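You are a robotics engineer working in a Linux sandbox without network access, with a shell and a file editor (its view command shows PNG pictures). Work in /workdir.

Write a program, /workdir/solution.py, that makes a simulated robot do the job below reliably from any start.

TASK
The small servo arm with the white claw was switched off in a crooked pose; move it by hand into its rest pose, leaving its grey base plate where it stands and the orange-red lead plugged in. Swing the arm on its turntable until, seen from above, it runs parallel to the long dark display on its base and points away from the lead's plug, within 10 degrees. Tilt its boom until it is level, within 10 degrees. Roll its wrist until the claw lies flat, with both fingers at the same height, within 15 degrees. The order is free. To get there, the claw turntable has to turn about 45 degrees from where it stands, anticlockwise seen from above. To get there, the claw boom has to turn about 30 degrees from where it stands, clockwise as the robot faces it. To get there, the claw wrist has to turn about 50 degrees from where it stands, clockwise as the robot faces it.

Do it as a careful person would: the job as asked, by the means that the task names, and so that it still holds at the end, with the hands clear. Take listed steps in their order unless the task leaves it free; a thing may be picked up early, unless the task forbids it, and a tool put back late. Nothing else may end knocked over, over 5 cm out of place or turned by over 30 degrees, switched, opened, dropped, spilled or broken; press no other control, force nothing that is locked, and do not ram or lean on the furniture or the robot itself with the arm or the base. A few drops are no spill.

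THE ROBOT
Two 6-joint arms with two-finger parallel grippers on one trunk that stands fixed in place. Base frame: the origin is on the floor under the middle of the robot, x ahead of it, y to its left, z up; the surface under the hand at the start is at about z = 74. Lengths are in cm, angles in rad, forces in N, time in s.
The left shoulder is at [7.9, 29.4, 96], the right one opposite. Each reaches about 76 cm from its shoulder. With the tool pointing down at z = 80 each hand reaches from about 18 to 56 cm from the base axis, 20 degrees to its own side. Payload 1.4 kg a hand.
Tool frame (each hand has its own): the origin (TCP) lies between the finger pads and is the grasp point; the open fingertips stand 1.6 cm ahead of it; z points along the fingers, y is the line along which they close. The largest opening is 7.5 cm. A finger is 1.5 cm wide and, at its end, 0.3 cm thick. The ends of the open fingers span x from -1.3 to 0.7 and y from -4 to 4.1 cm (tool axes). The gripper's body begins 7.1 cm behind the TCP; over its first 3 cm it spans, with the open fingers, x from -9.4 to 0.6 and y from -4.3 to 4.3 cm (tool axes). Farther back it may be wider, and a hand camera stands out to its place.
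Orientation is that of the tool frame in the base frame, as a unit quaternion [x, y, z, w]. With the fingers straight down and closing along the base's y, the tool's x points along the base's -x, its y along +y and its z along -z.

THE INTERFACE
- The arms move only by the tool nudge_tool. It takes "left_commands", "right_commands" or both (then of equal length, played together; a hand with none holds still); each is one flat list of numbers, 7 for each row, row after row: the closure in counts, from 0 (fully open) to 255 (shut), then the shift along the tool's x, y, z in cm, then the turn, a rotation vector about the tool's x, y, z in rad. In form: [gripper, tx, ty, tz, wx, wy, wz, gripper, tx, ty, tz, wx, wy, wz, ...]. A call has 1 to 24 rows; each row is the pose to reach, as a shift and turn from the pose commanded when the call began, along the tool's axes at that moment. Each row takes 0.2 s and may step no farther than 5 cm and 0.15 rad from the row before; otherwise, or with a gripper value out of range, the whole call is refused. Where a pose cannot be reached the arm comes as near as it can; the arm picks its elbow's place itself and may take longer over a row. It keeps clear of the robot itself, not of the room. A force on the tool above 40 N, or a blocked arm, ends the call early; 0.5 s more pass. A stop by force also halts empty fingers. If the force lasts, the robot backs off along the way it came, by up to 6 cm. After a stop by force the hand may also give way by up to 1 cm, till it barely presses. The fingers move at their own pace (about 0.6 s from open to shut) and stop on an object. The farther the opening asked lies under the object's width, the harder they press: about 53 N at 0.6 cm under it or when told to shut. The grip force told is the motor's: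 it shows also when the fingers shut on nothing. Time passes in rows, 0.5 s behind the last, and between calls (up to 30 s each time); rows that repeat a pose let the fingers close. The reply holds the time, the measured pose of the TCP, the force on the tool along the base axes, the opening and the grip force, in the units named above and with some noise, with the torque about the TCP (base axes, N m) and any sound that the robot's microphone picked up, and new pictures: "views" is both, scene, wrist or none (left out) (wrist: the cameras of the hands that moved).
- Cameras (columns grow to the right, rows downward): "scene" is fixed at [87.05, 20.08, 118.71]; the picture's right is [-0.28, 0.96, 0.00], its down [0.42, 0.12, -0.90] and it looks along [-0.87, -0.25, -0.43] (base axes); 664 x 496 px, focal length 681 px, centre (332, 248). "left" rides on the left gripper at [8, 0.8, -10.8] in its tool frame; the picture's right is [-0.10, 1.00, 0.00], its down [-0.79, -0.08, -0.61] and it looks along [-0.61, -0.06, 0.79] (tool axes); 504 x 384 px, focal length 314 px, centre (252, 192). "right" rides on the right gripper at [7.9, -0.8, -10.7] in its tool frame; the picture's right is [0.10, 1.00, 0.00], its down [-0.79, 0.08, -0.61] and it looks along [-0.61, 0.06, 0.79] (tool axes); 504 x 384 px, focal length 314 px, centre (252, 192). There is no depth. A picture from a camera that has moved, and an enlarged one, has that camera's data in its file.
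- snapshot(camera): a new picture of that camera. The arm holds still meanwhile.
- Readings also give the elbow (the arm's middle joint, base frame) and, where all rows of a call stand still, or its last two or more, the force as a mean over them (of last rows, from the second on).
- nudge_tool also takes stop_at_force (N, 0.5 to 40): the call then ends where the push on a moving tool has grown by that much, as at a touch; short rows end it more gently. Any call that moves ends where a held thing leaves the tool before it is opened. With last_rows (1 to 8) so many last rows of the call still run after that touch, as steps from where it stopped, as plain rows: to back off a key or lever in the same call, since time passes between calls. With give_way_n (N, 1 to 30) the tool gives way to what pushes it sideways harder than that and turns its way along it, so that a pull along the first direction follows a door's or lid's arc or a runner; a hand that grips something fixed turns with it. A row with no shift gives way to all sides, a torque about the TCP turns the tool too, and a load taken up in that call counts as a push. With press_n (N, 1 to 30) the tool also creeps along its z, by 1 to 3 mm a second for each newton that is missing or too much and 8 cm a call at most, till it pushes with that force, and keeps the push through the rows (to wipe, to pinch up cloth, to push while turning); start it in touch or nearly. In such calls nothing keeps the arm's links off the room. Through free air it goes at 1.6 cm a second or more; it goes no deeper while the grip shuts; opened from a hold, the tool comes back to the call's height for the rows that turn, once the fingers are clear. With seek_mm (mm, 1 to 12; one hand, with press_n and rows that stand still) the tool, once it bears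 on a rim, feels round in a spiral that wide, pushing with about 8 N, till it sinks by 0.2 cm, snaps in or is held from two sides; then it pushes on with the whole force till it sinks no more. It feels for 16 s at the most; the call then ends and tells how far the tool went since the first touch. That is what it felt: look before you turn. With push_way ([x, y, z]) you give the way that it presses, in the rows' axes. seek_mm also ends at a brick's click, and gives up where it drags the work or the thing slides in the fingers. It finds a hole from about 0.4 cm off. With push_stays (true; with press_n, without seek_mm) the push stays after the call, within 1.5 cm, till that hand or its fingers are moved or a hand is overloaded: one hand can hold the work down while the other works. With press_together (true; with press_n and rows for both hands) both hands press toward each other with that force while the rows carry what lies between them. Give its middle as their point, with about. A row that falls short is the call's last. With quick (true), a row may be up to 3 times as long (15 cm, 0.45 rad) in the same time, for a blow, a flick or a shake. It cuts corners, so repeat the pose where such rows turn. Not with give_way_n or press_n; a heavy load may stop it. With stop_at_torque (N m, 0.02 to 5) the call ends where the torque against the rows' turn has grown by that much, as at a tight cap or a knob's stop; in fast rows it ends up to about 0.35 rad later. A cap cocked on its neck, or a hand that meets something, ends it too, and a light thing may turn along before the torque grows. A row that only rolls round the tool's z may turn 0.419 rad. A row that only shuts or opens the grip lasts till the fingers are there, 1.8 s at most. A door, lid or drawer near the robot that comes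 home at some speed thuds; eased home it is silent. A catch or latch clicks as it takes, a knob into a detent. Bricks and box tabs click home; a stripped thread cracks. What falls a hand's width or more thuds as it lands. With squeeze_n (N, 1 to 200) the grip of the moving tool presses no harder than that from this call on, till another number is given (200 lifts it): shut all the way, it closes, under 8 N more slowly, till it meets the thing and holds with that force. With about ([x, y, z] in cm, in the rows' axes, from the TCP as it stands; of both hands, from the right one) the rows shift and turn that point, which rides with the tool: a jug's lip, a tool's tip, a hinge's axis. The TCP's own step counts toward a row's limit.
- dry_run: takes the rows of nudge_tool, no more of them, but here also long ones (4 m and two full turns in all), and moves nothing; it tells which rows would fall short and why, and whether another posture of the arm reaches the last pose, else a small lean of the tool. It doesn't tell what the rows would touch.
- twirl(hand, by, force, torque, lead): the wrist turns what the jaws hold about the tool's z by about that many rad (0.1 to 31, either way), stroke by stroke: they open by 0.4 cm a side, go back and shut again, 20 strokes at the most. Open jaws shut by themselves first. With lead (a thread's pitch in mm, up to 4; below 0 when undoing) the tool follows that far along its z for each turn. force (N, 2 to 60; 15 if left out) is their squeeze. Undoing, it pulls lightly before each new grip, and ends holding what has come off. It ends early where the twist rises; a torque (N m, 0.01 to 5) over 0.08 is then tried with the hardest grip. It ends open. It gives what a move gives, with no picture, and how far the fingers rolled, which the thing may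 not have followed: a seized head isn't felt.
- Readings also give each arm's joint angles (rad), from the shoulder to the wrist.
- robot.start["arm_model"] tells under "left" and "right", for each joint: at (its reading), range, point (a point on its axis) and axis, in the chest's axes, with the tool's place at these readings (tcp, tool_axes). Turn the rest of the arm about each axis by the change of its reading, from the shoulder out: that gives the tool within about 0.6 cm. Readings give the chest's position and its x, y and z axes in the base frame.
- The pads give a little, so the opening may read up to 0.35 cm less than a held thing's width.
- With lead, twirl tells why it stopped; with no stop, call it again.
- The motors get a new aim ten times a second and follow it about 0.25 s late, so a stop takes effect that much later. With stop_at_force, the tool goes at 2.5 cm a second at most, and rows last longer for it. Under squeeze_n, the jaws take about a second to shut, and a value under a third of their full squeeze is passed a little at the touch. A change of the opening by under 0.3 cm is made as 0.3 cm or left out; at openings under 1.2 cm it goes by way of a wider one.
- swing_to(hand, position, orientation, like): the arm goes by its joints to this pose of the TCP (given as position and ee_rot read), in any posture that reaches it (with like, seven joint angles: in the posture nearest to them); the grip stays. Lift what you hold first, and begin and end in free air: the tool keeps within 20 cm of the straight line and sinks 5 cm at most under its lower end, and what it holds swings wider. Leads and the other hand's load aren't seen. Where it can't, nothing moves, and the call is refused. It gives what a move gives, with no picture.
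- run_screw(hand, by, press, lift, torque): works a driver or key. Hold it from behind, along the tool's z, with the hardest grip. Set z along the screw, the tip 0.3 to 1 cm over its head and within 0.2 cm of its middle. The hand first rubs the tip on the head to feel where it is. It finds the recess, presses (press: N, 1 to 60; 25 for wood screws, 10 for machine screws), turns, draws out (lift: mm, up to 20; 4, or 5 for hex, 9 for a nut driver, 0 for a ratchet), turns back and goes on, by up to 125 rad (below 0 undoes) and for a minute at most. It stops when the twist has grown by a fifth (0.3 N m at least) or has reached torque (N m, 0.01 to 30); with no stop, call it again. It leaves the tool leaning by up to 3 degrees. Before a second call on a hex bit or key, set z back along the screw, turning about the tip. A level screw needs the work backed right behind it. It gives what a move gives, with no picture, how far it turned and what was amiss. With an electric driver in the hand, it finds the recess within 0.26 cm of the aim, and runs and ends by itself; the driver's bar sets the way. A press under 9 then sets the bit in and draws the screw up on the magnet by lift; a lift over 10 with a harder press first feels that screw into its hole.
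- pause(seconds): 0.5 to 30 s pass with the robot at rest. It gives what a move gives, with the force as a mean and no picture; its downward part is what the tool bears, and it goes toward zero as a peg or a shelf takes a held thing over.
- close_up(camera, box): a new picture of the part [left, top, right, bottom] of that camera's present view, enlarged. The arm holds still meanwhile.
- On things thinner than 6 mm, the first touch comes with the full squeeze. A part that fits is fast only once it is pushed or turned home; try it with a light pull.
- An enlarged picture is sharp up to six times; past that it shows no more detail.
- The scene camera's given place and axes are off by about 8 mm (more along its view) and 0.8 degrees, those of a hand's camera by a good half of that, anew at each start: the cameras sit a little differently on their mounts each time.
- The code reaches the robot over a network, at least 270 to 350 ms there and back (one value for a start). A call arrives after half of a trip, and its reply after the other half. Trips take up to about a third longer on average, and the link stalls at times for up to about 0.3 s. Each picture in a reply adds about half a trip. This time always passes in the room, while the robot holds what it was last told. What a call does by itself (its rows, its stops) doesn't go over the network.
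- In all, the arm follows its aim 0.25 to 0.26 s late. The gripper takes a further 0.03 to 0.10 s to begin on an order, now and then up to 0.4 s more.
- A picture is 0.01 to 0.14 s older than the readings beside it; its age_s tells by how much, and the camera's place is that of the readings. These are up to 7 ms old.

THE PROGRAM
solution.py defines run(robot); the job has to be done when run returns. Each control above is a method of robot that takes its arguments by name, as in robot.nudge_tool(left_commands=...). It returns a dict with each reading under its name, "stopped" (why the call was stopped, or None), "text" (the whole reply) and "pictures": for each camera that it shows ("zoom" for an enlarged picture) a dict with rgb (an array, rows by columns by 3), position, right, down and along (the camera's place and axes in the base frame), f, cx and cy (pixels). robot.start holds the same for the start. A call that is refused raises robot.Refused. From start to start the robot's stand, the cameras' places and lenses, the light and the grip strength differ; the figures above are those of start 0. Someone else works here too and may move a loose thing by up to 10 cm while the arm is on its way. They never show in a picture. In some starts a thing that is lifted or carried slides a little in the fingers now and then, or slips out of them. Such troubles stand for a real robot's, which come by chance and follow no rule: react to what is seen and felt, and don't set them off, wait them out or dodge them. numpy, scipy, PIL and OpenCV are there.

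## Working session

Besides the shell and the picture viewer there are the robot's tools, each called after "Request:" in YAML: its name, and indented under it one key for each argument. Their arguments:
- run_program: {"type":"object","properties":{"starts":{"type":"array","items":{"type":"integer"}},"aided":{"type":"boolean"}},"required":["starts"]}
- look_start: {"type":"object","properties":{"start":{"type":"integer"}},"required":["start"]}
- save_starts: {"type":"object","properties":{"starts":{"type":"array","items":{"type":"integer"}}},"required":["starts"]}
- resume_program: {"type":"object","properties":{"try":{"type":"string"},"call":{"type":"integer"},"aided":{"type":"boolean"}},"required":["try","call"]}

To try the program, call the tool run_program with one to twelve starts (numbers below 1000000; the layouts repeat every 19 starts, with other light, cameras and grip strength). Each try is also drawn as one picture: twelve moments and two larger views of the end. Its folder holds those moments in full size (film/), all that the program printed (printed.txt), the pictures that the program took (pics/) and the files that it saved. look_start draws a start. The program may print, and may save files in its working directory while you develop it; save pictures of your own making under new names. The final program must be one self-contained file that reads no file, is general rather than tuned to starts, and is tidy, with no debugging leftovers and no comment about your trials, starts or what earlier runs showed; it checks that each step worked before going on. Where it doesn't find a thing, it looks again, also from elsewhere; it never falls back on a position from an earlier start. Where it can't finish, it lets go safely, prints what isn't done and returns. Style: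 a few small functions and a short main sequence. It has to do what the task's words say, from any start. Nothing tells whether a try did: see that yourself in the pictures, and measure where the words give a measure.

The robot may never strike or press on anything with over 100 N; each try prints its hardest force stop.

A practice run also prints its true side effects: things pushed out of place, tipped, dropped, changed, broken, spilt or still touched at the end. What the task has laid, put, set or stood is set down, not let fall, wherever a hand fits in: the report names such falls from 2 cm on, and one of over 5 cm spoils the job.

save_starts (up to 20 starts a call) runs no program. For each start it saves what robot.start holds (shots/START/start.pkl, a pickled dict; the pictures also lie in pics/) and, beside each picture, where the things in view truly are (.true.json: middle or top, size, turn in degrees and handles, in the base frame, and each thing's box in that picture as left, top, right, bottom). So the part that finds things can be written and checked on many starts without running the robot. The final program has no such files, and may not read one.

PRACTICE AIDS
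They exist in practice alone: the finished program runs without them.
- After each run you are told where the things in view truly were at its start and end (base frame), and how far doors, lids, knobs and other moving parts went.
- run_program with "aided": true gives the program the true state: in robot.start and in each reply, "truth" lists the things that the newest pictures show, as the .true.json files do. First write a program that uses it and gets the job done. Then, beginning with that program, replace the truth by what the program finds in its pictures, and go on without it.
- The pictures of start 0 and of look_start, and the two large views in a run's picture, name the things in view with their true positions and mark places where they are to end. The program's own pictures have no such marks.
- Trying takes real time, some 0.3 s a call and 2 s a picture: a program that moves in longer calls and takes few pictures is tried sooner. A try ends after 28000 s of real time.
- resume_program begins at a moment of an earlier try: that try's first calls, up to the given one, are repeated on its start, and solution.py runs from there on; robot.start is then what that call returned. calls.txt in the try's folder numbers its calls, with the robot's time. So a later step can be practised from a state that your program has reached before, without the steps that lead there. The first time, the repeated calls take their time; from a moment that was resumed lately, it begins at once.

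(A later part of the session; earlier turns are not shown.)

View /workdir/view/a.png

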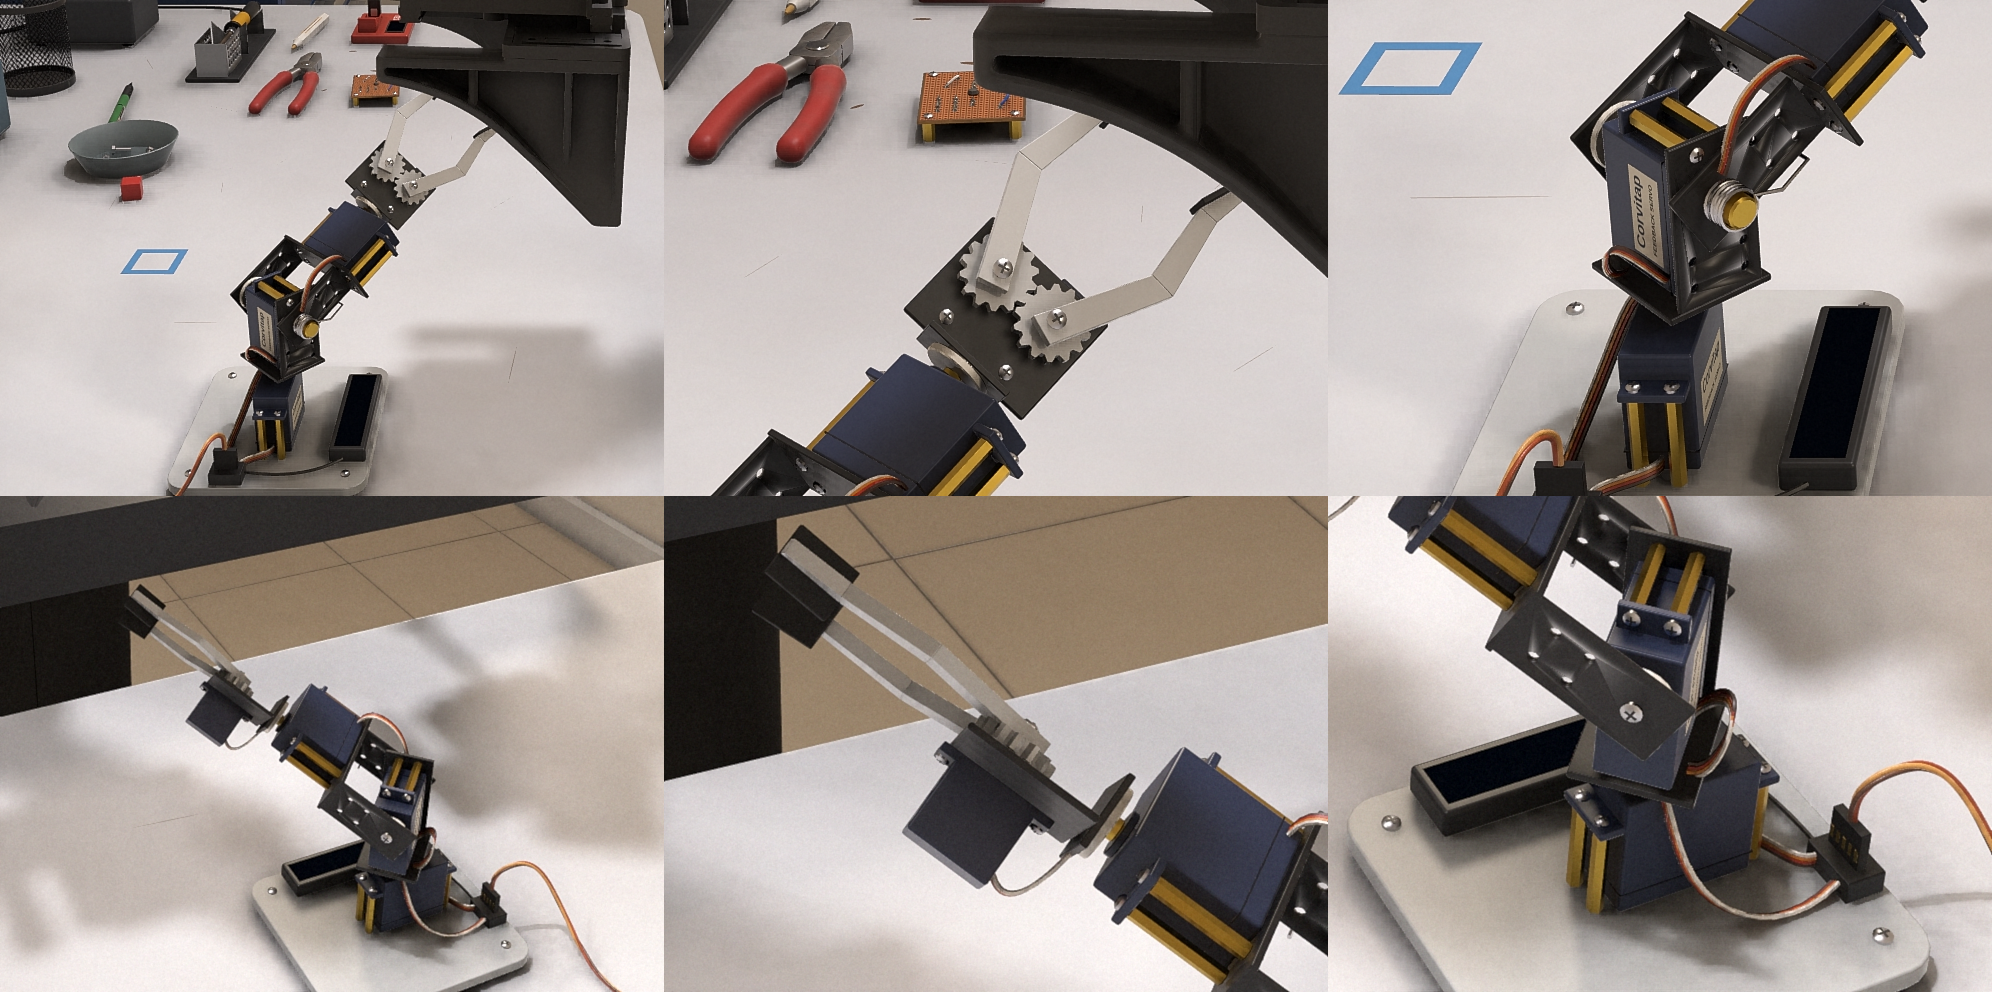

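```bash
cd /workdir; cat > dev/kin.py <<'E'
import numpy as np, pickle
from scipy.spatial.transform import Rotation as Rot
from scipy.optimize import least_squares
np.set_printoptions(precision=2,suppress=True,linewidth=160)
AM=pickle.load(open('/workdir/shots/0/start.pkl','rb'))['arm_model']
def T(R=np.eye(3),p=(0,0,0)):
    M=np.eye(4); M[:3,:3]=R; M[:3,3]=p; return M
def turn(axis,ang,pt=(0,0,0)):
    R=Rot.from_rotvec(np.array(axis,float)*ang).as_matrix(); return T(R,np.array(pt)-R@np.array(pt))
def fk(h,q,pts=False):
    m=AM[h]; M=T(p=(0,0,96)); P=[]
    for i in range(7):
        P.append((M@np.r_[m['point'][i],1])[:3])
        M=M@turn(m['axis'][i],q[i]-m['at'][i],m['point'][i])
    M=M@T(np.array(m['tool_axes']).T,m['tcp'])
    return (M,P) if pts else M
def ik(h,G,q0=None):
    m=AM[h]; idx=[0,1,3,4,5,6]; r=np.array(m['range'])[idx]
    q=np.array(m['at'] if q0 is None else q0,float)
    def res(x):
        q[idx]=x; M=fk(h,q)
        return np.r_[M[:3,3]-G[:3,3],20*Rot.from_matrix(M[:3,:3].T@G[:3,:3]).as_rotvec()]
    s=least_squares(res,np.clip(q[idx],r[:,0]+1e-3,r[:,1]-1e-3),bounds=(r[:,0],r[:,1]))
    q[idx]=s.x
    return q.copy(),np.linalg.norm(s.fun),np.minimum(s.x-r[:,0],r[:,1]-s.x).min()
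def frame(z,y,p):
    z=np.array(z,float); z/=np.linalg.norm(z); y=np.array(y,float); y-=z*(y@z); y/=np.linalg.norm(y)
    return T(np.c_[np.cross(y,z),y,z],p)
def camT(h):
    s=1 if h=='left' else -1
    a=np.array([-0.609,-0.06*s,0.791]); r=np.array([-0.097*s,0.995,0]); 
    return frame(a,np.cross(a,r),[7.96,0.82*s,-10.74])
def viewpose(h,target,az,el,dist,roll=0,up=14):
    d=-np.array([np.cos(np.radians(el))*np.cos(np.radians(az)),np.cos(np.radians(el))*np.sin(np.radians(az)),np.sin(np.radians(el))])
    C=frame(d,[0,0,1] if el<89 else [-np.cos(np.radians(az)),-np.sin(np.radians(az)),0],np.array(target)-d*dist)@turn([0,0,1],np.radians(roll))@turn([1,0,0],-np.radians(up))
    return C@np.linalg.inv(camT(h))
if __name__=='__main__':
    for h in ('left','right'):
        print(h,camT(h)[:3])
    tg=[47,2,82]
    for h,azs in (('left',(60,90,120,150,180)),('right',(-60,-90,-120,-150,180))):
        for az in azs:
            for el in (15,35,60,85):
              for roll in (0,180):
                G=viewpose(h,tg,az,el,27,roll)
                q,e,m=ik(h,G)
                if e<.1: print(h,az,el,roll,G[:3,3],G[:3,2],q,round(m,2))
E
python3 dev/kin.py
```

```text
left [[ -0.1   -0.79  -0.61   7.96]
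 [  1.    -0.08  -0.06   0.82]
 [  0.    -0.61   0.79 -10.74]]
right [[  0.1   -0.79  -0.61   7.96]
 [  1.     0.08   0.06  -0.82]
 [ -0.    -0.61   0.79 -10.74]]
left 90 15 0 [46.96 14.7  88.51] [ 0.   -0.78 -0.63] [ 0.12  0.59  0.    1.55  0.85  0.69 -1.28] 0.65
left 90 35 0 [46.96 11.7  92.46] [ 0.   -0.52 -0.85] [ 0.31  0.6   0.    1.27  1.08  1.05 -1.11] 0.45
left 90 35 180 [47.04 15.15 87.54] [-0.   -0.98 -0.2 ] [-0.06  0.99  0.    1.56  0.87  0.2   1.38] 0.17
left 90 60 180 [47.04 11.58 92.58] [-0.   -0.81 -0.59] [0.06 0.63 0.   1.64 0.79 0.64 1.77] 0.29
left 90 85 180 [47.04  6.21 95.63] [-0.   -0.48 -0.88] [0.29 0.57 0.   1.36 1.06 1.09 1.99] 0.07
left 120 15 0 [40.62 12.98 88.51] [ 0.39 -0.68 -0.63] [ 0.26  0.12  0.    2.29  0.    0.99 -0.46] 0.76
left 120 35 0 [42.12 10.38 92.46] [ 0.26 -0.45 -0.85] [ 0.42  0.29  0.    1.76  0.64  1.26 -0.46] 0.89
left 150 15 0 [35.99  8.32 88.51] [ 0.68 -0.39 -0.63] [ 0.65 -0.04  0.    2.5  -0.22  1.67  0.18] 0.55
left 150 35 0 [38.58  6.82 92.46] [ 0.45 -0.26 -0.85] [0.62 0.19 0.   1.89 0.52 1.62 0.18] 1.02
left 150 60 0 [43.2   4.16 95.58] [ 0.09 -0.05 -0.99] [0.59 0.92 0.   0.58 1.54 1.58 0.17] 0.0
left 180 15 0 [34.3   1.96 88.51] [ 0.78  0.   -0.63] [0.99 0.21 0.   2.16 0.17 2.28 0.86] 0.82
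left 180 35 0 [37.3   1.96 92.46] [ 0.52  0.   -0.85] [0.81 0.33 0.   1.68 0.73 1.96 0.83] 0.81
right -90 15 0 [ 46.96 -10.7   88.51] [ 0.    0.78 -0.63] [ 0.22  0.59  0.    1.56  0.73  0.7  -1.14] 0.67
right -90 35 0 [46.96 -7.7  92.46] [ 0.    0.52 -0.85] [ 0.4   0.65  0.    1.2   1.06  1.07 -1.02] 0.47
right -90 35 180 [ 47.04 -11.15  87.54] [-0.    0.98 -0.2 ] [0.04 0.89 0.   1.77 0.28 0.2  1.87] 0.17
right -90 60 180 [47.04 -7.58 92.58] [-0.    0.81 -0.59] [0.16 0.61 0.   1.67 0.65 0.65 1.93] 0.13
right -120 15 0 [40.62 -8.98 88.51] [ 0.39  0.68 -0.63] [ 0.38  0.16  0.    2.26 -0.05  1.07 -0.36] 0.8
right -120 35 0 [42.12 -6.38 92.46] [ 0.26  0.45 -0.85] [ 0.51  0.35  0.    1.68  0.64  1.3  -0.37] 0.9
right -150 15 0 [35.99 -4.32 88.51] [ 0.68  0.39 -0.63] [ 0.76  0.06  0.    2.4  -0.2   1.75  0.25] 0.65
right -150 35 0 [38.58 -2.82 92.46] [ 0.45  0.26 -0.85] [0.71 0.28 0.   1.78 0.55 1.67 0.25] 0.99
right 180 15 0 [34.3   2.04 88.51] [ 0.78 -0.   -0.63] [1.05 0.33 0.   1.99 0.27 2.32 0.93] 0.79
right 180 35 0 [37.3   2.04 92.46] [ 0.52 -0.   -0.85] [0.87 0.45 0.   1.51 0.81 1.98 0.89] 0.73
```

```bash
cd /workdir; cat > dev/base.py <<'E'
import numpy as np, pickle, sys
sys.path.insert(0,'/workdir/dev')
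from scipy.spatial.transform import Rotation as Rot
np.set_printoptions(precision=2,suppress=True,linewidth=160)
def T(R=np.eye(3),p=(0,0,0)):
    M=np.eye(4); M[:3,:3]=R; M[:3,3]=p; return M
def turn(axis,ang,pt=(0,0,0)):
    R=Rot.from_rotvec(np.array(axis,float)*ang).as_matrix(); return T(R,np.array(pt)-R@np.array(pt))
def frame(z,y,p):
    z=np.array(z,float); z/=np.linalg.norm(z); y=np.array(y,float); y-=z*(y@z); y/=np.linalg.norm(y)
    return T(np.c_[np.cross(y,z),y,z],p)
def camT(h):
    s=1 if h=='left' else -1
    a=np.array([-0.609,-0.06*s,0.791]); r=np.array([-0.097*s,0.995,0]); 
    return frame(a,np.cross(a,r),[7.96,0.82*s,-10.74])
def viewpose(h,target,az,el,dist,roll=0,up=14):
    d=-np.array([np.cos(np.radians(el))*np.cos(np.radians(az)),np.cos(np.radians(el))*np.sin(np.radians(az)),np.sin(np.radians(el))])
    C=frame(d,[0,0,1],np.array(target)-d*dist)@turn([0,0,1],np.radians(roll))@turn([1,0,0],-np.radians(up))
    return C@np.linalg.inv(camT(h))
def proj(c,p):
    d=np.array(p)-c['position']; z=d@c['along']
    return np.stack([c['cx']+c['f']*(d@c['right'])/z,c['cy']+c['f']*(d@c['down'])/z],-1)
class Hand:
    def __init__(s,robot,h):
        s.r=robot; s.h=h; s.last=robot.start; s.cmd=s.pose(); s.grip=0
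    def pose(s):
        return T(Rot.from_quat(s.last[s.h+'_ee_rot']).as_matrix(),s.last[s.h+'_position'])
    def follow(s,poses,**kw):
        for i in range(0,len(poses),24):
            rows=[]
            for P in poses[i:i+24]:
                D=np.linalg.inv(s.cmd)@P
                rows+=[s.grip,*D[:3,3],*Rot.from_matrix(D[:3,:3]).as_rotvec()]
            s.last=s.r.nudge_tool(**{s.h+'_commands':[float(x) for x in rows]},**kw)
            s.cmd=P
            if s.last['stopped']:
                print('STOPPED',s.last['stopped']); s.cmd=s.pose(); break
        return s.last
    def move(s,G,step=3.5,rot=0.13,hold=0,**kw):
        rv=Rot.from_matrix(s.cmd[:3,:3].T@G[:3,:3]).as_rotvec(); d=G[:3,3]-s.cmd[:3,3]
        n=int(max(np.linalg.norm(d)/step,np.linalg.norm(rv)/rot))+1
        return s.follow([T(s.cmd[:3,:3]@Rot.from_rotvec(rv*k/n).as_matrix(),s.cmd[:3,3]+d*k/n) for k in range(1,n+1)]+[G]*hold,**kw)
    def shift(s,d,**kw):
        return s.move(T(p=d)@s.cmd,**kw)
    def err(s):
        P=s.pose(); return P[:3,3]-s.cmd[:3,3], np.degrees(Rot.from_matrix(P[:3,:3]@s.cmd[:3,:3].T).as_rotvec())
def zoom(robot,name,c,pts,pad=6):
    uv=proj(c,np.array(pts)); H,W=c['rgb'].shape[:2]
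    lo=uv.min(0)-pad; hi=uv.max(0)+pad; w=min(W,max(hi[0]-lo[0],(hi[1]-lo[1])*W/H)); h=w*H/W
    m=(lo+hi)/2; l=np.clip(m[0]-w/2,0,W-w); t=np.clip(m[1]-h/2,0,H-h)
    return robot.close_up(camera=name,box=[int(l),int(t),int(l+w),int(t+h)])
def truth(r):
    return {t['name']:t for t in r['truth']}
E
cat > solution.py <<'E'
import sys; sys.path.insert(0,'/workdir/dev')
from base import *
def run(robot):
    th=truth(robot.start); o=np.array(th['claw turntable']['pivot']); o[2]=74
    L,R=Hand(robot,'left'),Hand(robot,'right')
    out=[]
    park={'left':frame([0.3,0,-1],[0,1,0],[28,28,102]),'right':frame([0.3,0,-1],[0,1,0],[28,-28,102])}
    for H in (L,R):
        H.shift([0,0,5]); H.move(park[H.h]); print(H.err())
    base=[o+[x,y,z] for x in (-6,6) for y in (-6.5,6.5) for z in (0,3)]
    d=np.array([-.612,-.612,.5]); piv=o+[0,0,8.6]
    mid=[piv+d*a+[x,y,z] for a in (0,7) for x in (-2,2) for y in (-2,2) for z in (-3,3)]
    claw=[piv+d*a+[x,y,z] for a in (10,17) for x in (-2,2) for y in (-2,2) for z in (-2,2)]
    for H,views in ((L,[(75,20),(100,45),(135,25),(160,45)]),(R,[(-70,25),(-100,12),(-100,45),(-150,40)])):
        for az,el in views:
            G=viewpose(H.h,o+[-3,-3,8],az,el,35)
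            r=H.move(G,views='wrist',hold=2); print(H.h,az,el,G[:3,3],H.err(),r[H.h+'_wrist_force'])
            c=r['pictures'][H.h]
            out.append((H.h,r,[zoom(robot,H.h,c,p) for p in (base,mid,claw)]))
        H.move(park[H.h])
    c=robot.start['pictures']['scene']
    out.append(('scene',robot.snapshot(camera='scene'),[zoom(robot,'scene',c,p) for p in (base,mid,claw)]))
    pickle.dump((robot.start,out),open('views.pkl','wb'))
E
cd dev; python3 - <<'E'
from kin import *
o=np.array([45,5,74])
for h,views in (('left',[(75,20),(100,45),(135,25),(160,45)]),('right',[(-70,25),(-100,12),(-100,45),(-150,40)])):
    for az,el in views:
        G=viewpose(h,o+[-3,-3,8],az,el,35); print(h,az,el,G[:3,3],ik(h,G))
print(ik('left',frame([0.3,0,-1],[0,1,0],[28,28,102])))
E
```

```text
left 75 20 [47.04 20.94 92.33] (array([ 0.01,  0.76,  0.  ,  1.09,  1.54,  0.79, -1.82]), np.float64(0.13775101584879962), np.float64(2.220446049250313e-16))
left 100 45 [39.64 15.19 99.64] (array([ 0.36,  0.29,  0.  ,  1.41,  1.24,  1.25, -0.9 ]), np.float64(3.2032937578039953e-14), np.float64(0.296201977464001))
left 135 25 [28.81 15.14 94.  ] (array([ 0.48, -0.46,  0.  ,  2.45,  0.45,  1.37, -0.14]), np.float64(4.251951762515738e-14), np.float64(0.6018658445643945))
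left 160 45 [29.4   6.55 99.64] (array([0.8 , 0.06, 0.  , 1.7 , 1.05, 1.73, 0.52]), np.float64(1.5250260876020817e-11), np.float64(0.4881153224868986))
right -70 25 [ 48.34 -15.51  94.  ] (array([ 0.16,  0.8 ,  0.  ,  0.92,  1.54,  0.86, -1.69]), np.float64(0.7050453931677408), np.float64(2.220446049250313e-16))
right -100 12 [ 38.35 -18.52  89.5 ] (array([ 0.02,  0.18,  0.  ,  2.13,  0.57,  0.65, -1.15]), np.float64(2.1472413233576482e-12), np.float64(0.6146799971963172))
right -100 45 [ 39.64 -11.19  99.64] (array([ 0.46,  0.35,  0.  ,  1.34,  1.23,  1.28, -0.8 ]), np.float64(3.4756732376372325e-14), np.float64(0.3097734986718441))
right -150 40 [29.09 -5.41 98.41] (array([ 0.84, -0.  ,  0.  ,  1.83,  0.87,  1.71,  0.38]), np.float64(1.2865030462558092e-11), np.float64(0.6617115394599586))
(array([ 0.09, -0.28,  0.  ,  1.9 ,  1.24,  1.6 ,  0.09]), np.float64(2.790292728000749e-11), np.float64(0.2992881758009738))
```

```bash
cd /workdir; sed -i 's/\[(75,20)/[(80,18)/; s/\[(-70,25)/[(-78,22)/; s/az,el,35)/az,el,37 if az==-150 else 35)/' solution.py
```

```text
(no output)
```

Request:
run_program:
  starts: [3]
  aided: true

```text
start 3: the program ran to its end; ended at 47 s after 42 calls; force stops 0; side effects: none; picture: runs/005_start3/film.png
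truly, at the start (base frame, cm): claw turntable middle [44.7, 5.3, 81.5], turned to -45.0 degrees (shut -75.0, open 75.0); claw boom middle [41.5, 2.8, 84.9], turned to 29.9 degrees (shut -25.0, open 50.0); claw wrist middle [38.8, -1.9, 86.6], turned to 50.0 degrees (shut -75.0, open 75.0); claw thumb middle [37.9, -3.7, 91.0], turned to 17.5 degrees (shut 0.0, open 35.0); claw finger middle [35.0, -2.9, 88.3], turned to 17.5 degrees (shut 0.0, open 35.0); servo lead rig plug middle [47.1, 10.2, 76.2], turned -90.0 degrees; servo claw rig middle [45.0, 5.0, 76.5], turned -90.0 degrees; claw knob middle [53.3, 29.4, 76.9], turned to 0.0 degrees (shut -150.0, open 150.0); tilt knob middle [51.3, 31.9, 76.9], turned to -50.0 degrees (shut -150.0, open 150.0); roll knob middle [49.4, 34.4, 76.9], turned to -0.0 degrees (shut -150.0, open 150.0); pan knob middle [47.4, 36.9, 76.9], turned to 0.0 degrees (shut -150.0, open 150.0); knob board middle [52.2, 33.7, 76.0], turned -52.0 degrees; servo lead middle [60.1, 26.6, 76.0]; crocodile clip middle [55.0, 41.2, 80.0], turned -142.0 degrees; claw wire middle [56.6, 39.4, 79.8]; roll wire middle [55.3, 41.6, 79.3]
truly, at the end (base frame, cm): claw turntable middle [44.7, 5.3, 81.5], turned to -45.0 degrees (shut -75.0, open 75.0); claw boom middle [41.5, 2.8, 84.9], turned to 29.9 degrees (shut -25.0, open 50.0); claw wrist middle [38.8, -1.9, 86.6], turned to 50.0 degrees (shut -75.0, open 75.0); claw thumb middle [37.9, -3.7, 91.0], turned to 17.5 degrees (shut 0.0, open 35.0); claw finger middle [35.0, -2.9, 88.3], turned to 17.5 degrees (shut 0.0, open 35.0); knob board middle [52.2, 33.7, 76.0], turned -52.0 degrees; servo lead rig plug middle [47.1, 10.2, 76.2], turned -90.0 degrees; servo claw rig middle [45.0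, 5.0, 76.5], turned -90.0 degrees; stripboard middle [47.5, -54.5, 74.8], turned -84.0 degrees; servo lead middle [60.1, 26.6, 76.0]; test cube middle [65.0, -28.5, 74.8], turned -78.0 degrees
truly, parts that move: claw turntable turns from -75 (shut) to 75 (open) degrees: -45 at the start, -45 to -45 on the way, -45 at the end; claw boom turns from -25 (shut) to 50 (open) degrees: 29.9 at the start, 29.9 to 29.9 on the way, 29.9 at the end; claw wrist turns from -75 (shut) to 75 (open) degrees: 50 at the start, 50 to 50 on the way, 50 at the end; claw thumb turns from 0 (shut) to 35 (open) degrees: 17.5 at the start, 17.5 to 17.5 on the way, 17.5 at the end; claw finger turns from 0 (shut) to 35 (open) degrees: 17.5 at the start, 17.5 to 17.5 on the way, 17.5 at the end; claw knob turns from -150 (shut) to 150 (open) degrees: 0 at the start, 0 to 0 on the way, 0 at the end; tilt knob turns from -150 (shut) to 150 (open) degrees: -50 at the start, -50 to -50 on the way, -50 at the end; roll knob turns from -150 (shut) to 150 (open) degrees: -0 at the start, -0 to -0 on the way, -0 at the end
(array([-0.04,  0.05, -0.18]), array([0.39, 0.15, 0.52]))
(array([-0.29,  0.23, -2.7 ]), array([-0.16,  0.15, -0.49]))
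left 80 18 [45.43 21.65 91.64] (array([-0.24,  0.09,  0.03]), array([ 0.44, -0.2 ,  0.02])) [-4.4, -1.6, 0.7]
left 100 45 [39.64 15.19 99.64] (array([-0.04, -0.14, -0.4 ]), array([-0.25,  0.54, -0.24])) [1.9, -0.6, -0.4]
left 135 25 [28.81 15.14 94.  ] (array([-0.06, -0.07,  0.09]), array([-0.21,  0.38, -0.34])) [2.6, 0.4, 1.4]
left 160 45 [29.4   6.55 99.64] (array([-0.07,  0.03,  0.06]), array([-0.21,  0.14, -0.25])) [-1.4, 2.9, -2.6]
right -78 22 [ 45.96 -16.81  93.01] (array([-0.43, -0.01, -2.55]), array([ 0.03, -0.37, -0.42])) [-6.1, -0.4, -0.5]
right -100 12 [ 38.35 -18.52  89.5 ] (array([ 0.01,  0.28, -3.06]), array([-0.61,  0.08,  0.2 ])) [4.3, -0.4, -1.3]
right -100 45 [ 39.64 -11.19  99.64] (array([-0.2 ,  0.18, -2.76]), array([ 0.3 , -0.42, -0.03])) [-3.6, -3.0, -2.0]
right -150 40 [27.77 -6.18 99.69] (array([-0.06,  0.09, -2.9 ]), array([-0.03,  0.39,  0.17])) [1.8, 3.2, 0.8]
```

```bash
cd /workdir; python3 - <<'E'
import pickle,cv2,numpy as np
s,out=pickle.load(open('runs/005_start3/views.pkl','rb'))
print(out[4][1]['text']); print(out[4][1].keys())
rows=[]
for h,r,zs in out[:8]:
    rows.append(np.hstack([r['pictures'][h]['rgb']]+[z['pictures']['zoom']['rgb'] for z in zs]))
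cv2.imwrite('view/a.png',np.vstack(rows[:4])[...,::-1]); cv2.imwrite('view/b.png',np.vstack(rows[4:])[...,::-1])
E
```

```text
time: 29.6
left_position: [28.16, 28.07, 101.9]
left_ee_rot: [-0.002, 0.989, 0.003, 0.145]
left_wrist_force: [0.9, -0.4, -1.1]
left_mean force: [0.64, -0.5, -0.36]
left_moment: [0.03, -0.03, 0.04]
left_width: 7.5
left_finger_force: 0.0
left_joint angles: [0.094, -0.276, 0.0, 1.895, 1.232, 1.604, 0.093]
left_elbow: [0.8, 30.51, 121.41]
right_position: [45.53, -16.82, 90.46]
right_ee_rot: [0.689, -0.619, -0.301, -0.226]
right_wrist_force: [-6.1, -0.4, -0.5]
right_mean force: [-6.55, 0.17, -1.12]
right_moment: [-0.03, -0.04, 0.02]
right_width: 7.5
right_finger_force: 0.0
right_joint angles: [0.119, 0.63, 0.0, 1.361, 1.222, 0.803, -1.588]
right_elbow: [23.39, -27.9, 117.31]
right joints allow a turn about the tool's z of: [3.84, -0.349]
chest position: [-0.0, -0.0, 96.01]
chest axes: [[1.0, 0.0, 0.0], [0.0, 1.0, 0.0], [0.0, 0.0, 1.0]]
dict_keys(['stopped', 'text', 'time', 'left_position', 'left_ee_rot', 'left_wrist_force', 'left_mean force', 'left_moment', 'left_width', 'left_finger_force', 'left_joint angles', 'left_elbow', 'right_position', 'right_ee_rot', 'right_wrist_force', 'right_mean force', 'right_moment', 'right_width', 'right_finger_force', 'right_joint angles', 'right_elbow', "right joints allow a turn about the tool's z of", 'chest position', 'chest axes', 'truth', 'pictures'])
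```

View /workdir/view/a.png

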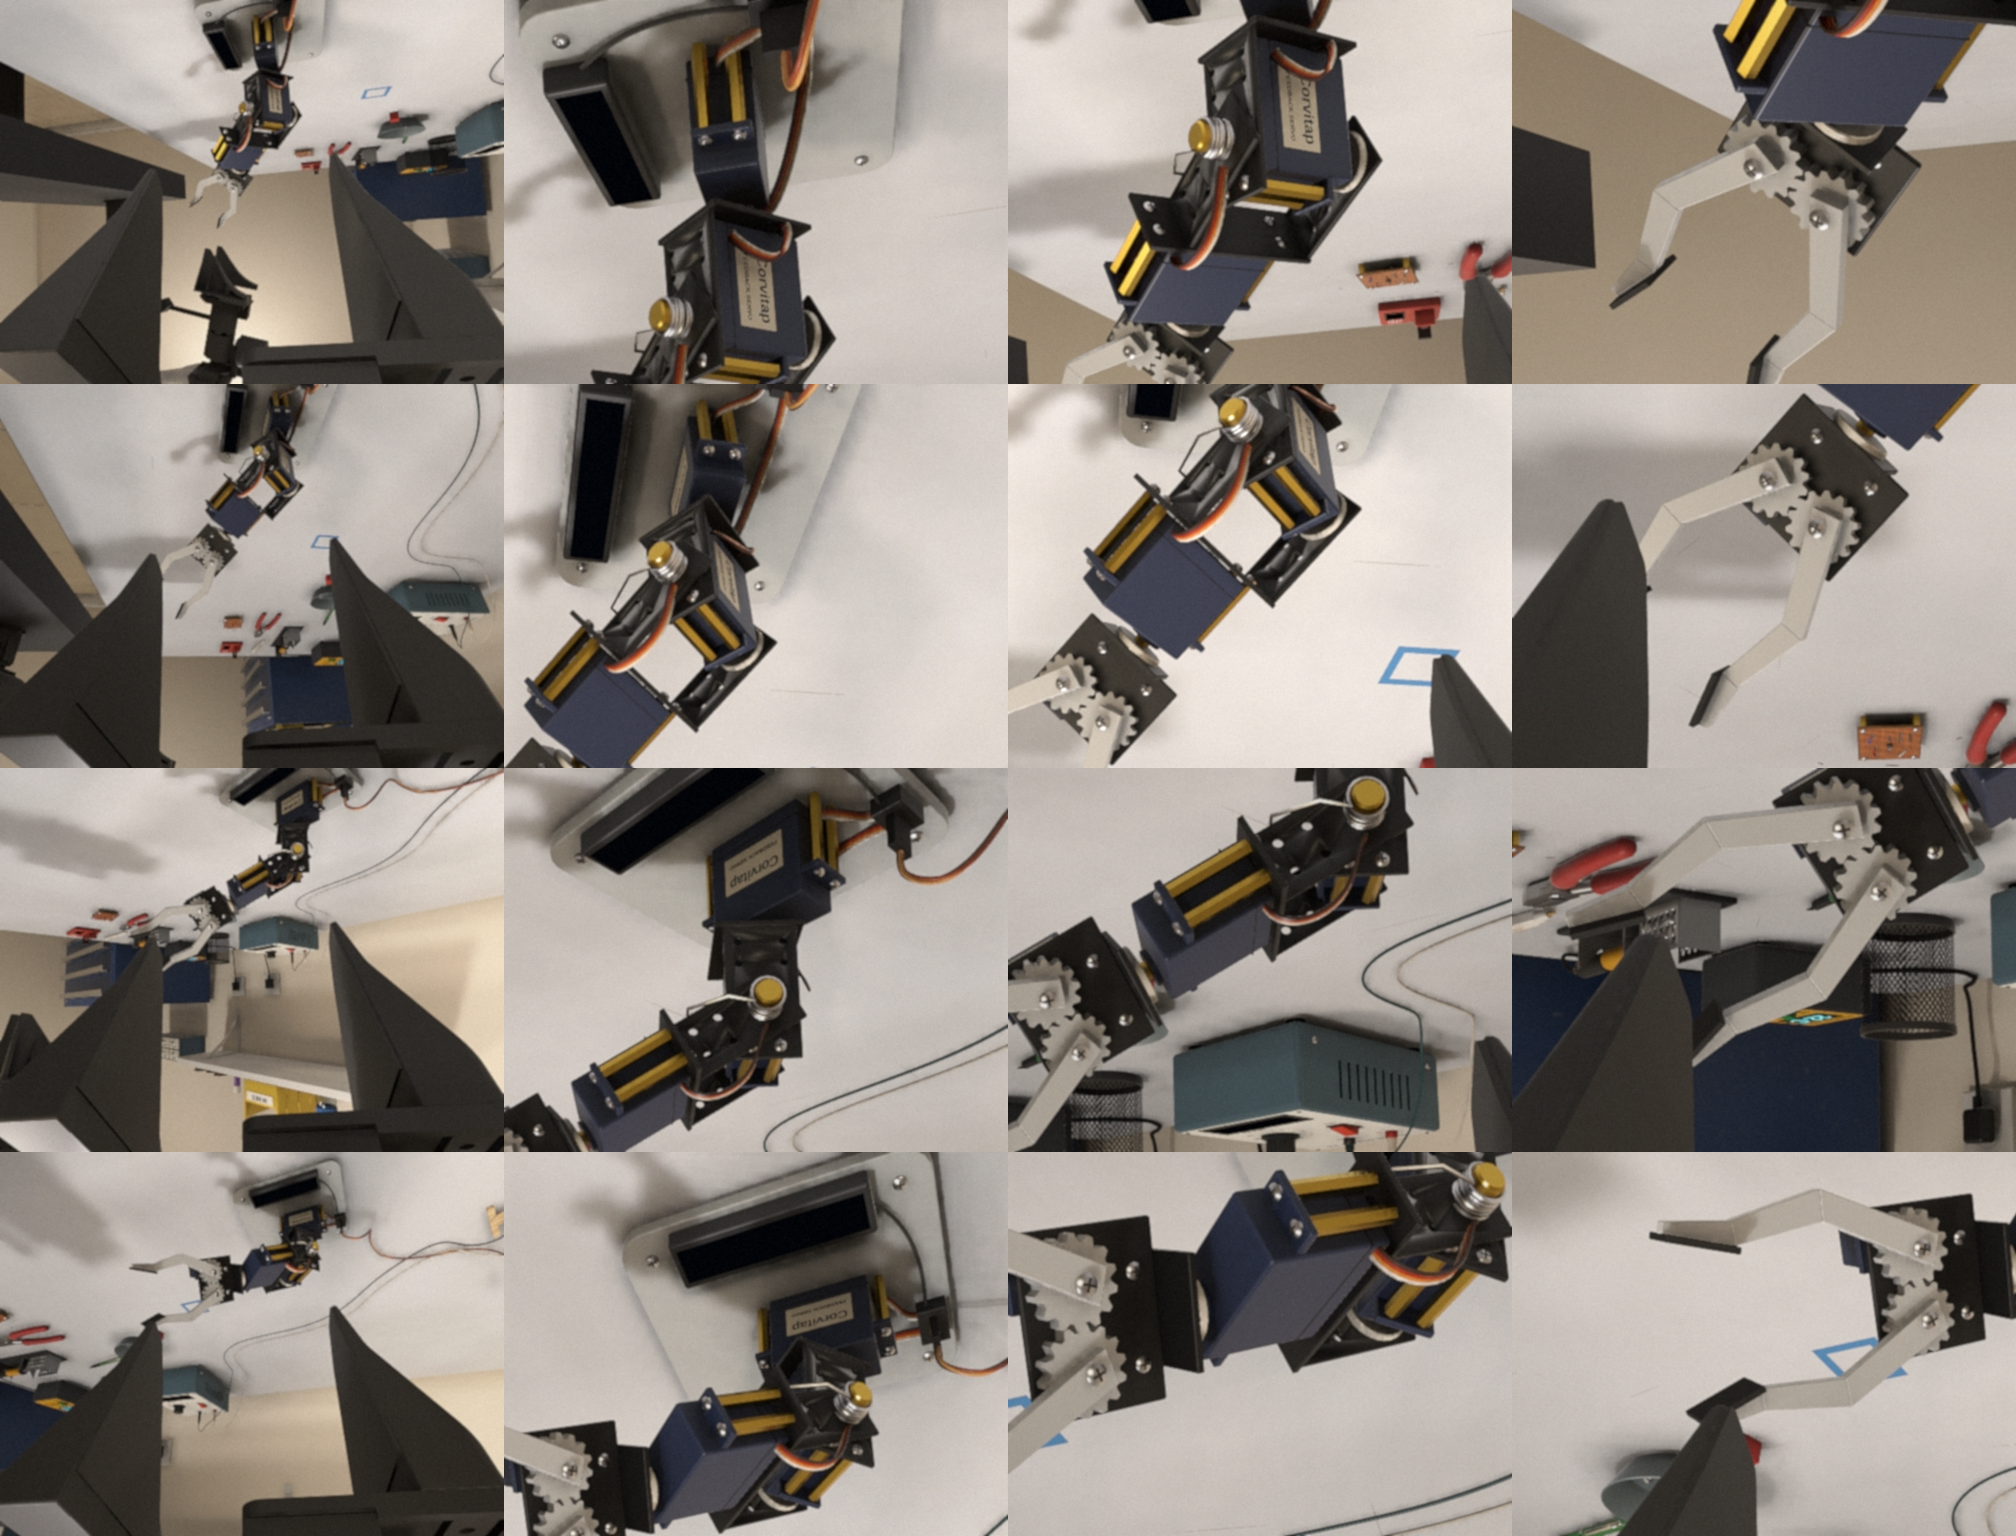

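View /workdir/view/b.png

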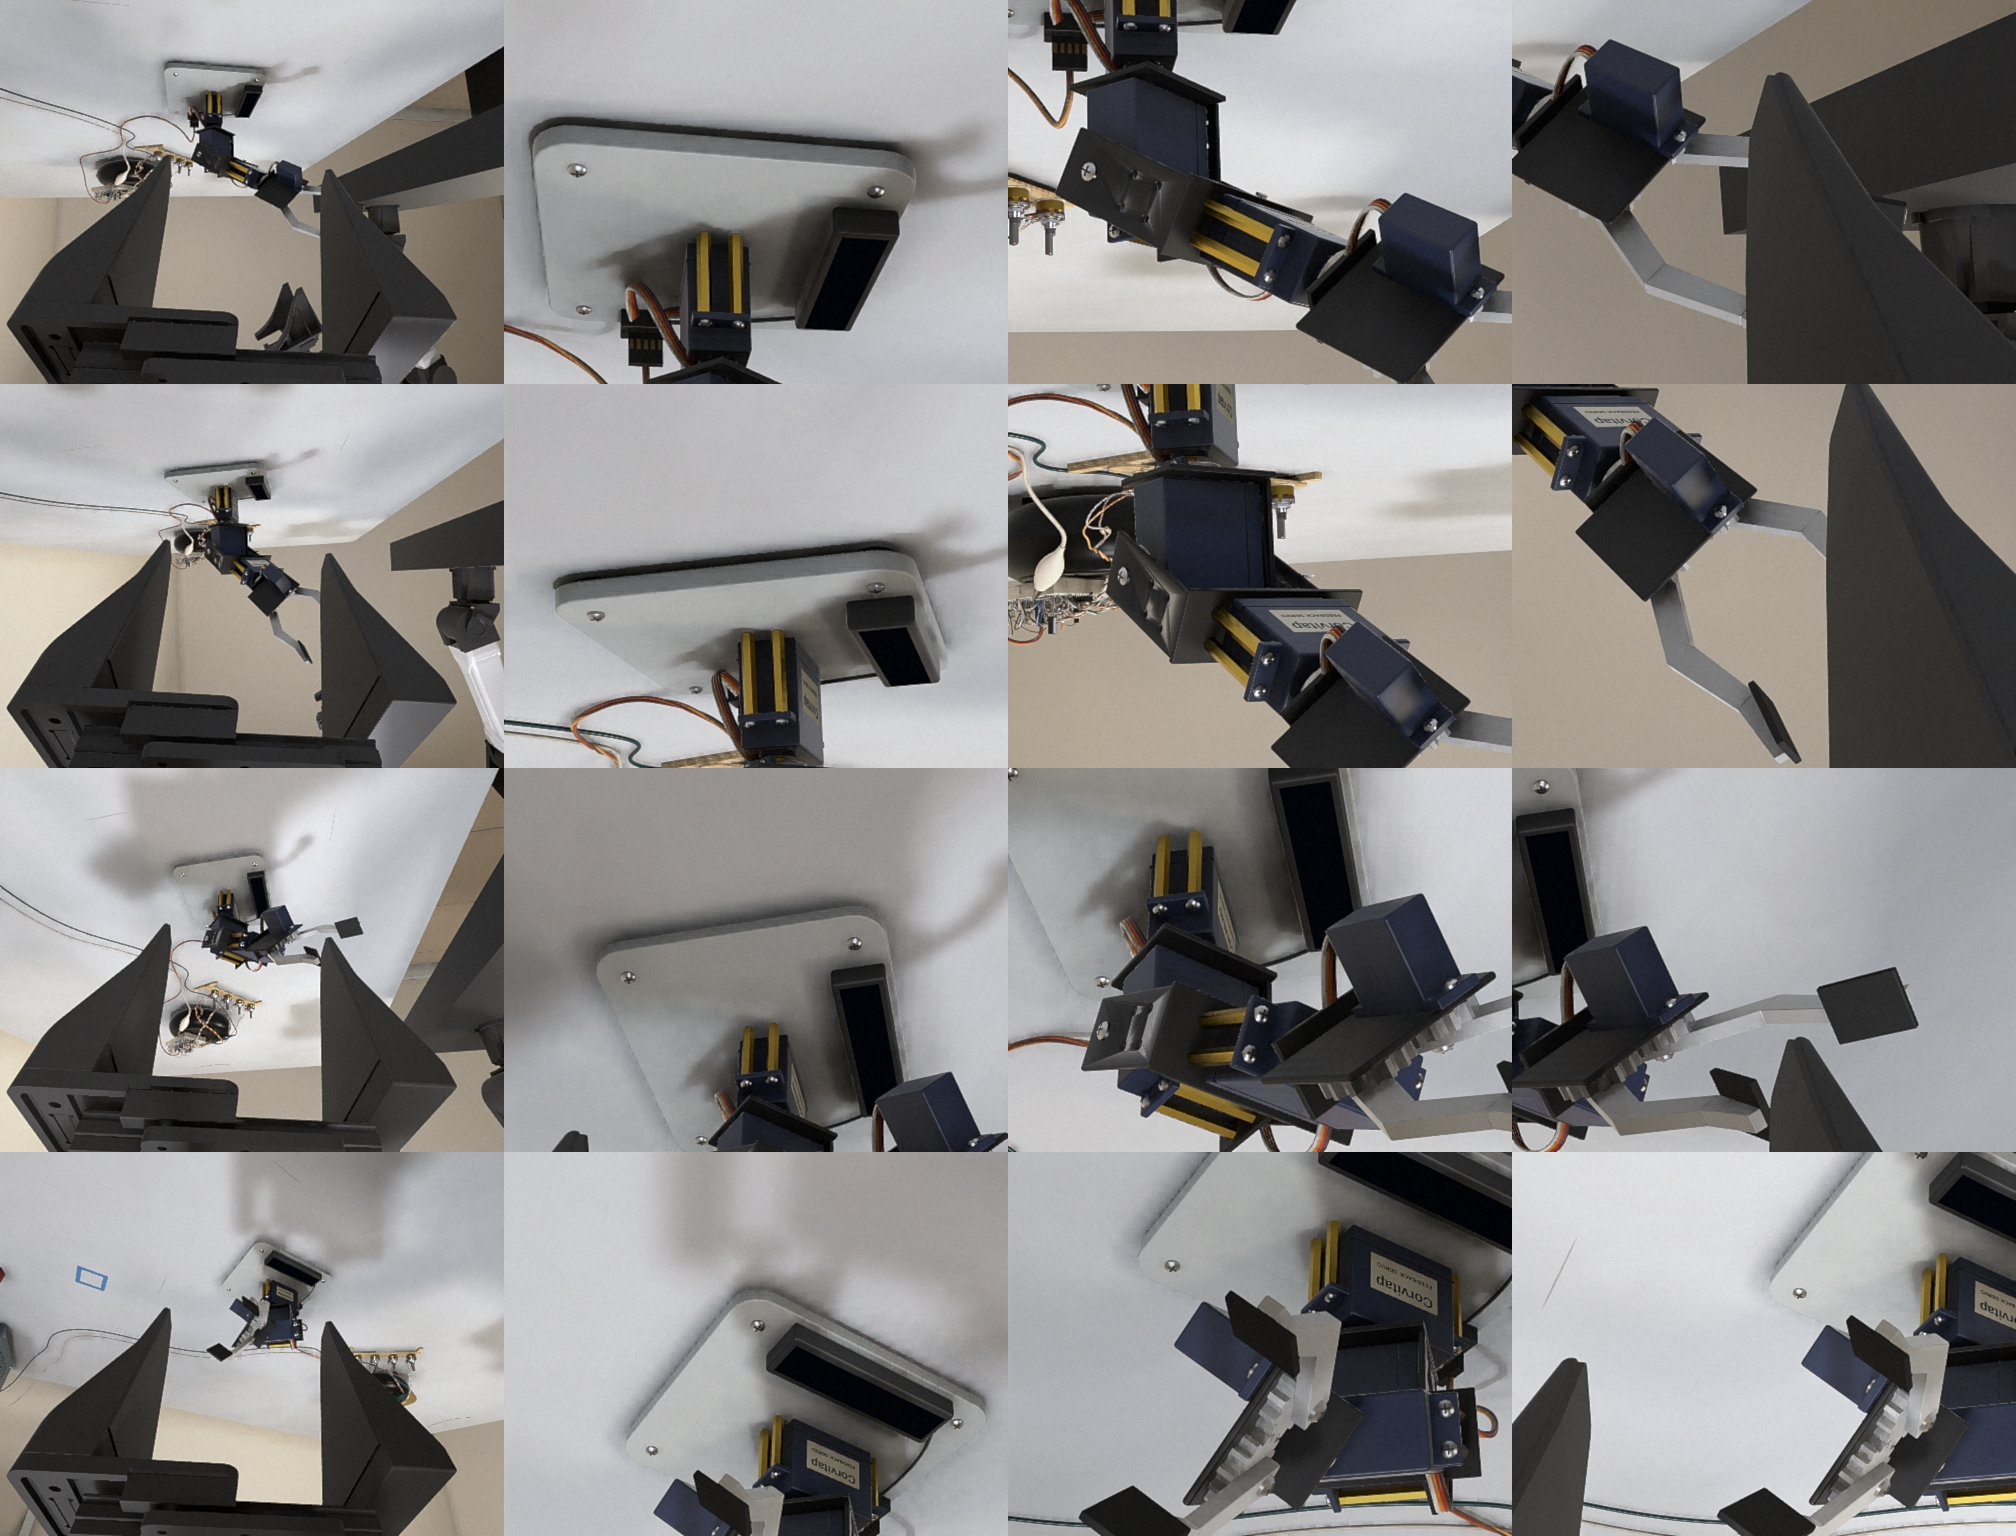

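```bash
cd /workdir; cat > dev/ba.py <<'E'
from base import *
from scipy.optimize import least_squares
import re
s,out=pickle.load(open('/workdir/runs/005_start3/views.pkl','rb'))
txt={
0:"S2 561 42 S4 861 160 PA 706 141 PB 740 133 KN 1203 137 TS 1245 182 GF 1751 164 GT 1820 218 PS2 1877 164 D1 552 91 D2 596 86 D3 618 200 D4 651 196",
1:"S1 582 568 S4 759 586 PA 707 450 PB 733 454 KN 660 555 TS 694 596 KN 1233 412 S1 1145 427 S4 1342 447 GF 1064 683 GT 1102 721 PS1 1103 648 PS2 1145 690 GF 1767 481 GT 1816 528 PS1 1816 435 PS2 1871 488 D1 584 399 D2 626 400 D3 569 556 D4 604 559",
2:"S1 582 858 S3 914 836 PA 821 868 PB 838 854 KN 768 992 RA 594 1074 RB 607 1099 KN 1368 794 TS 1384 859 RA 1160 899 RB 1177 930 GF 1047 998 GT 1080 1054 PS1 1092 961 PS2 1125 1020 GF 1842 829 GT 1881 892 PS1 1895 783 PS2 1935 852",
3:"S1 653 1261 S2 899 1182 S3 929 1356 PA 886 1332 PB 887 1349 KN 859 1394 RA 708 1401 RB 721 1430 RA 1279 1193 RB 1297 1227 KN 1488 1179 GF 1088 1283 GT 1095 1376 PS1 1133 1270 PS2 1143 1364 GF 1923 1249 GT 1931 1321 PS1 1958 1242 PS2 1967 1316",
4:"S4 577 170 S1 876 190 S3 583 310 PC 707 321 PD 738 324 PC 1132 24 PD 1158 27 BS 1088 171 RC 1282 243 RD 1270 276 MS 1684 136",
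5:"S4 595 616 S1 875 588 S3 695 690 PC 754 722 PD 779 719 PC 1173 419 PD 1198 416 BS 1123 576 RC 1267 659 RD 1260 687 MS 1430 725 RC 1571 452 RD 1565 478 MS 1721 511",
6:"S4 628 977 S1 855 943 S3 702 1140 PC 751 1084 PD 773 1080 PC 1160 908 PD 1188 903 S3 1102 982 BS 1103 1029 RC 1262 1023 RD 1250 1056 MS 1472 992 S1 1541 787 MS 1668 1003",
7:"S1 758 1325 S2 957 1423 S4 652 1450 S4 1172 1265 RA 1446 1408 RB 1452 1451 MS 1250 1371 S4 1799 1293 MS 1883 1371",
8:"GT 1004 267 GF 1058 319 PS2 946 316 PS1 1006 372 S4 1574 308 PA 1670 387 PB 1633 387 KN 1742 211 TS 1696 156 S4 232 375 S3 188 473 S2 346 473",
9:"S1 1391 823 S3 1883 935 BS 1631 713 PD 1583 792 PC 1604 821 S1 272 891 S3 506 944"}
views=[]
for h,r,zs in out[:8]: views.append(([r['pictures'][h]]+[z['pictures']['zoom'] for z in zs],(45,5)))
for st,o in ((1,(50,0)),(21,(50,5))):
    s,o2=pickle.load(open(f'/workdir/runs/004_start{st}/views.pkl','rb')); views.append(([z['pictures']['zoom'] for z in o2],o))
def links(q):
    A=turn([0,0,1],np.radians(q[0])); B=A@T(p=[0,0,8.6])@turn([0,-1,0],np.radians(q[1])); C=B@turn([1,0,0],np.radians(q[2]))
    return [np.eye(4),A,B,C]
Lk=links([-45,29.9,50])
link={'S':0,'PA':0,'PB':0,'PC':0,'PD':0,'D':0,'KN':2,'TS':1,'BS':2,'R':2,'G':3,'PS':3,'MS':3}
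def lk(n): return [v for k,v in link.items() if n.startswith(k)][-1]
obs=[];C0=[]
for i,(ps,o) in enumerate(views):
    H,W=ps[0]['rgb'].shape[:2]; c=ps[0]
    C0.append(np.linalg.inv(T(Rot.from_euler('z',-90,degrees=True).as_matrix(),[*o,74]))@T(np.c_[c['right'],c['down'],c['along']],c['position']))
    for n,x,y in re.findall(r'(\w+) (\d+) (\d+)',txt[i]):
        x,y=int(x),int(y); c=ps[x//W]; obs.append((i,n,(x%W+.5-c['cx'])/c['f'],(y%H+.5-c['cy'])/c['f'],c['f']))
names=sorted({o[1] for o in obs})
def unpack(x):
    P=dict(zip(names,x[:3*len(names)].reshape(-1,3))); C=[C0[i]@T(Rot.from_rotvec(d[:3]).as_matrix(),d[3:]) for i,d in enumerate(x[3*len(names):].reshape(-1,6))]
    return P,C
def res(x):
    P,C=unpack(x); r=[]
    for i,n,a,b,f in obs:
        p=np.linalg.inv(C[i])@Lk[lk(n)]@np.r_[P[n],1]; r+=[f*(p[0]/p[2]-a),f*(p[1]/p[2]-b)]
    k=50
    r+=list(k*np.r_[P['BS'][[0,2]],P['KN'][[0,2]],P['GF'][0]-10.6,P['GT'][0]-10.6,P['GF'][1]+P['GT'][1],P['GF'][2]-P['GT'][2],P['S1'][0]-P['S4'][0],P['S2'][0]-P['S3'][0],P['S1'][1]-P['S2'][1],P['S3'][1]-P['S4'][1],P['S1'][1]+P['S4'][1],P['S1'][0]+P['S2'][0],[P[a][2]-P['S1'][2] for a in ('S2','S3','S4')]])
    return np.r_[r,0.05*x[3*len(names):]]
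x0=np.r_[np.concatenate([[[0,0,2],[0,0,8],[4,0,0],[10,0,0]][lk(n)] for n in names]),np.zeros(6*len(views))]
S=least_squares(res,x0); S=least_squares(res,S.x,loss='soft_l1'); P,C=unpack(S.x)
for n in names: print(n,lk(n),P[n])
e=np.hypot(*S.fun[:2*len(obs)].reshape(-1,2).T); print('rms',np.sqrt((e**2).mean()),[(obs[i][:2],round(e[i],1)) for i in np.argsort(-e)[:5]])
for i,d in enumerate(S.x[3*len(names):].reshape(-1,6)): print(i,np.degrees(d[:3]),d[3:])
pickle.dump([(ps,Ci) for (ps,o),Ci in zip(views,C)],open('/workdir/dev/calib_views.pkl','wb'))
E
cd dev; time python3 ba.py
```

```text
BS 2 [-0.    2.61 -0.  ]
D1 0 [-3.32 -5.06  1.47]
D2 0 [-3.7  -3.56  1.83]
D3 0 [ 3.72 -4.93  1.59]
D4 0 [ 3.44 -3.5   1.82]
GF 3 [10.59 -1.02  0.51]
GT 3 [10.61  1.02  0.51]
KN 2 [ 0.   -3.39 -0.01]
MS 3 [11.75 -1.01 -0.82]
PA 0 [-3.45 -0.47  3.94]
PB 0 [-3.37  0.53  3.83]
PC 0 [1.28 0.42 3.79]
PD 0 [ 1.35 -0.51  3.85]
PS1 3 [ 8.82 -0.98 -0.41]
PS2 3 [ 8.81  1.25 -0.4 ]
RA 2 [ 6.5  -3.43 -0.48]
RB 2 [ 6.62 -3.51  0.56]
RC 2 [ 6.34  1.24 -0.35]
RD 2 [6.41 1.3  0.53]
S1 0 [ 4.77 -4.3   1.  ]
S2 0 [-4.77 -4.3   0.99]
S3 0 [-4.77  4.3   1.  ]
S4 0 [4.77 4.29 1.  ]
TS 1 [-0.54 -2.28 10.  ]
rms 3.7390974721937544 [((2, 'PB'), np.float64(27.1)), ((6, 'MS'), np.float64(19.9)), ((7, 'MS'), np.float64(19.0)), ((5, 'PC'), np.float64(7.9)), ((6, 'PD'), np.float64(6.0))]
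0 [ 0.45 -0.18  4.06] [ 0.36 -0.42  0.85]
1 [-1.56  1.58  3.13] [-0.11 -0.17  1.03]
2 [-3.54 -0.04  2.01] [-0.07 -0.24  1.  ]
3 [-4.04 -0.53 -0.23] [-0.65 -1.01  0.6 ]
4 [1.29 0.97 2.82] [-0.24 -0.11 -0.82]
5 [1.93 0.1  2.6 ] [ 0.11 -0.28 -0.74]
6 [3.47 1.19 1.13] [-0.38 -0.15 -1.11]
7 [ 3.39 -1.27 -3.27] [-0.74 -0.17 -0.37]
8 [ 0.04 -0.   -0.25] [-0.61 -0.21  0.27]
9 [-0.45  0.13 -0.35] [-0.14 -0.22 -0.91]
real	0m5.763s
user	0m7.653s
sys	0m0.181s
```

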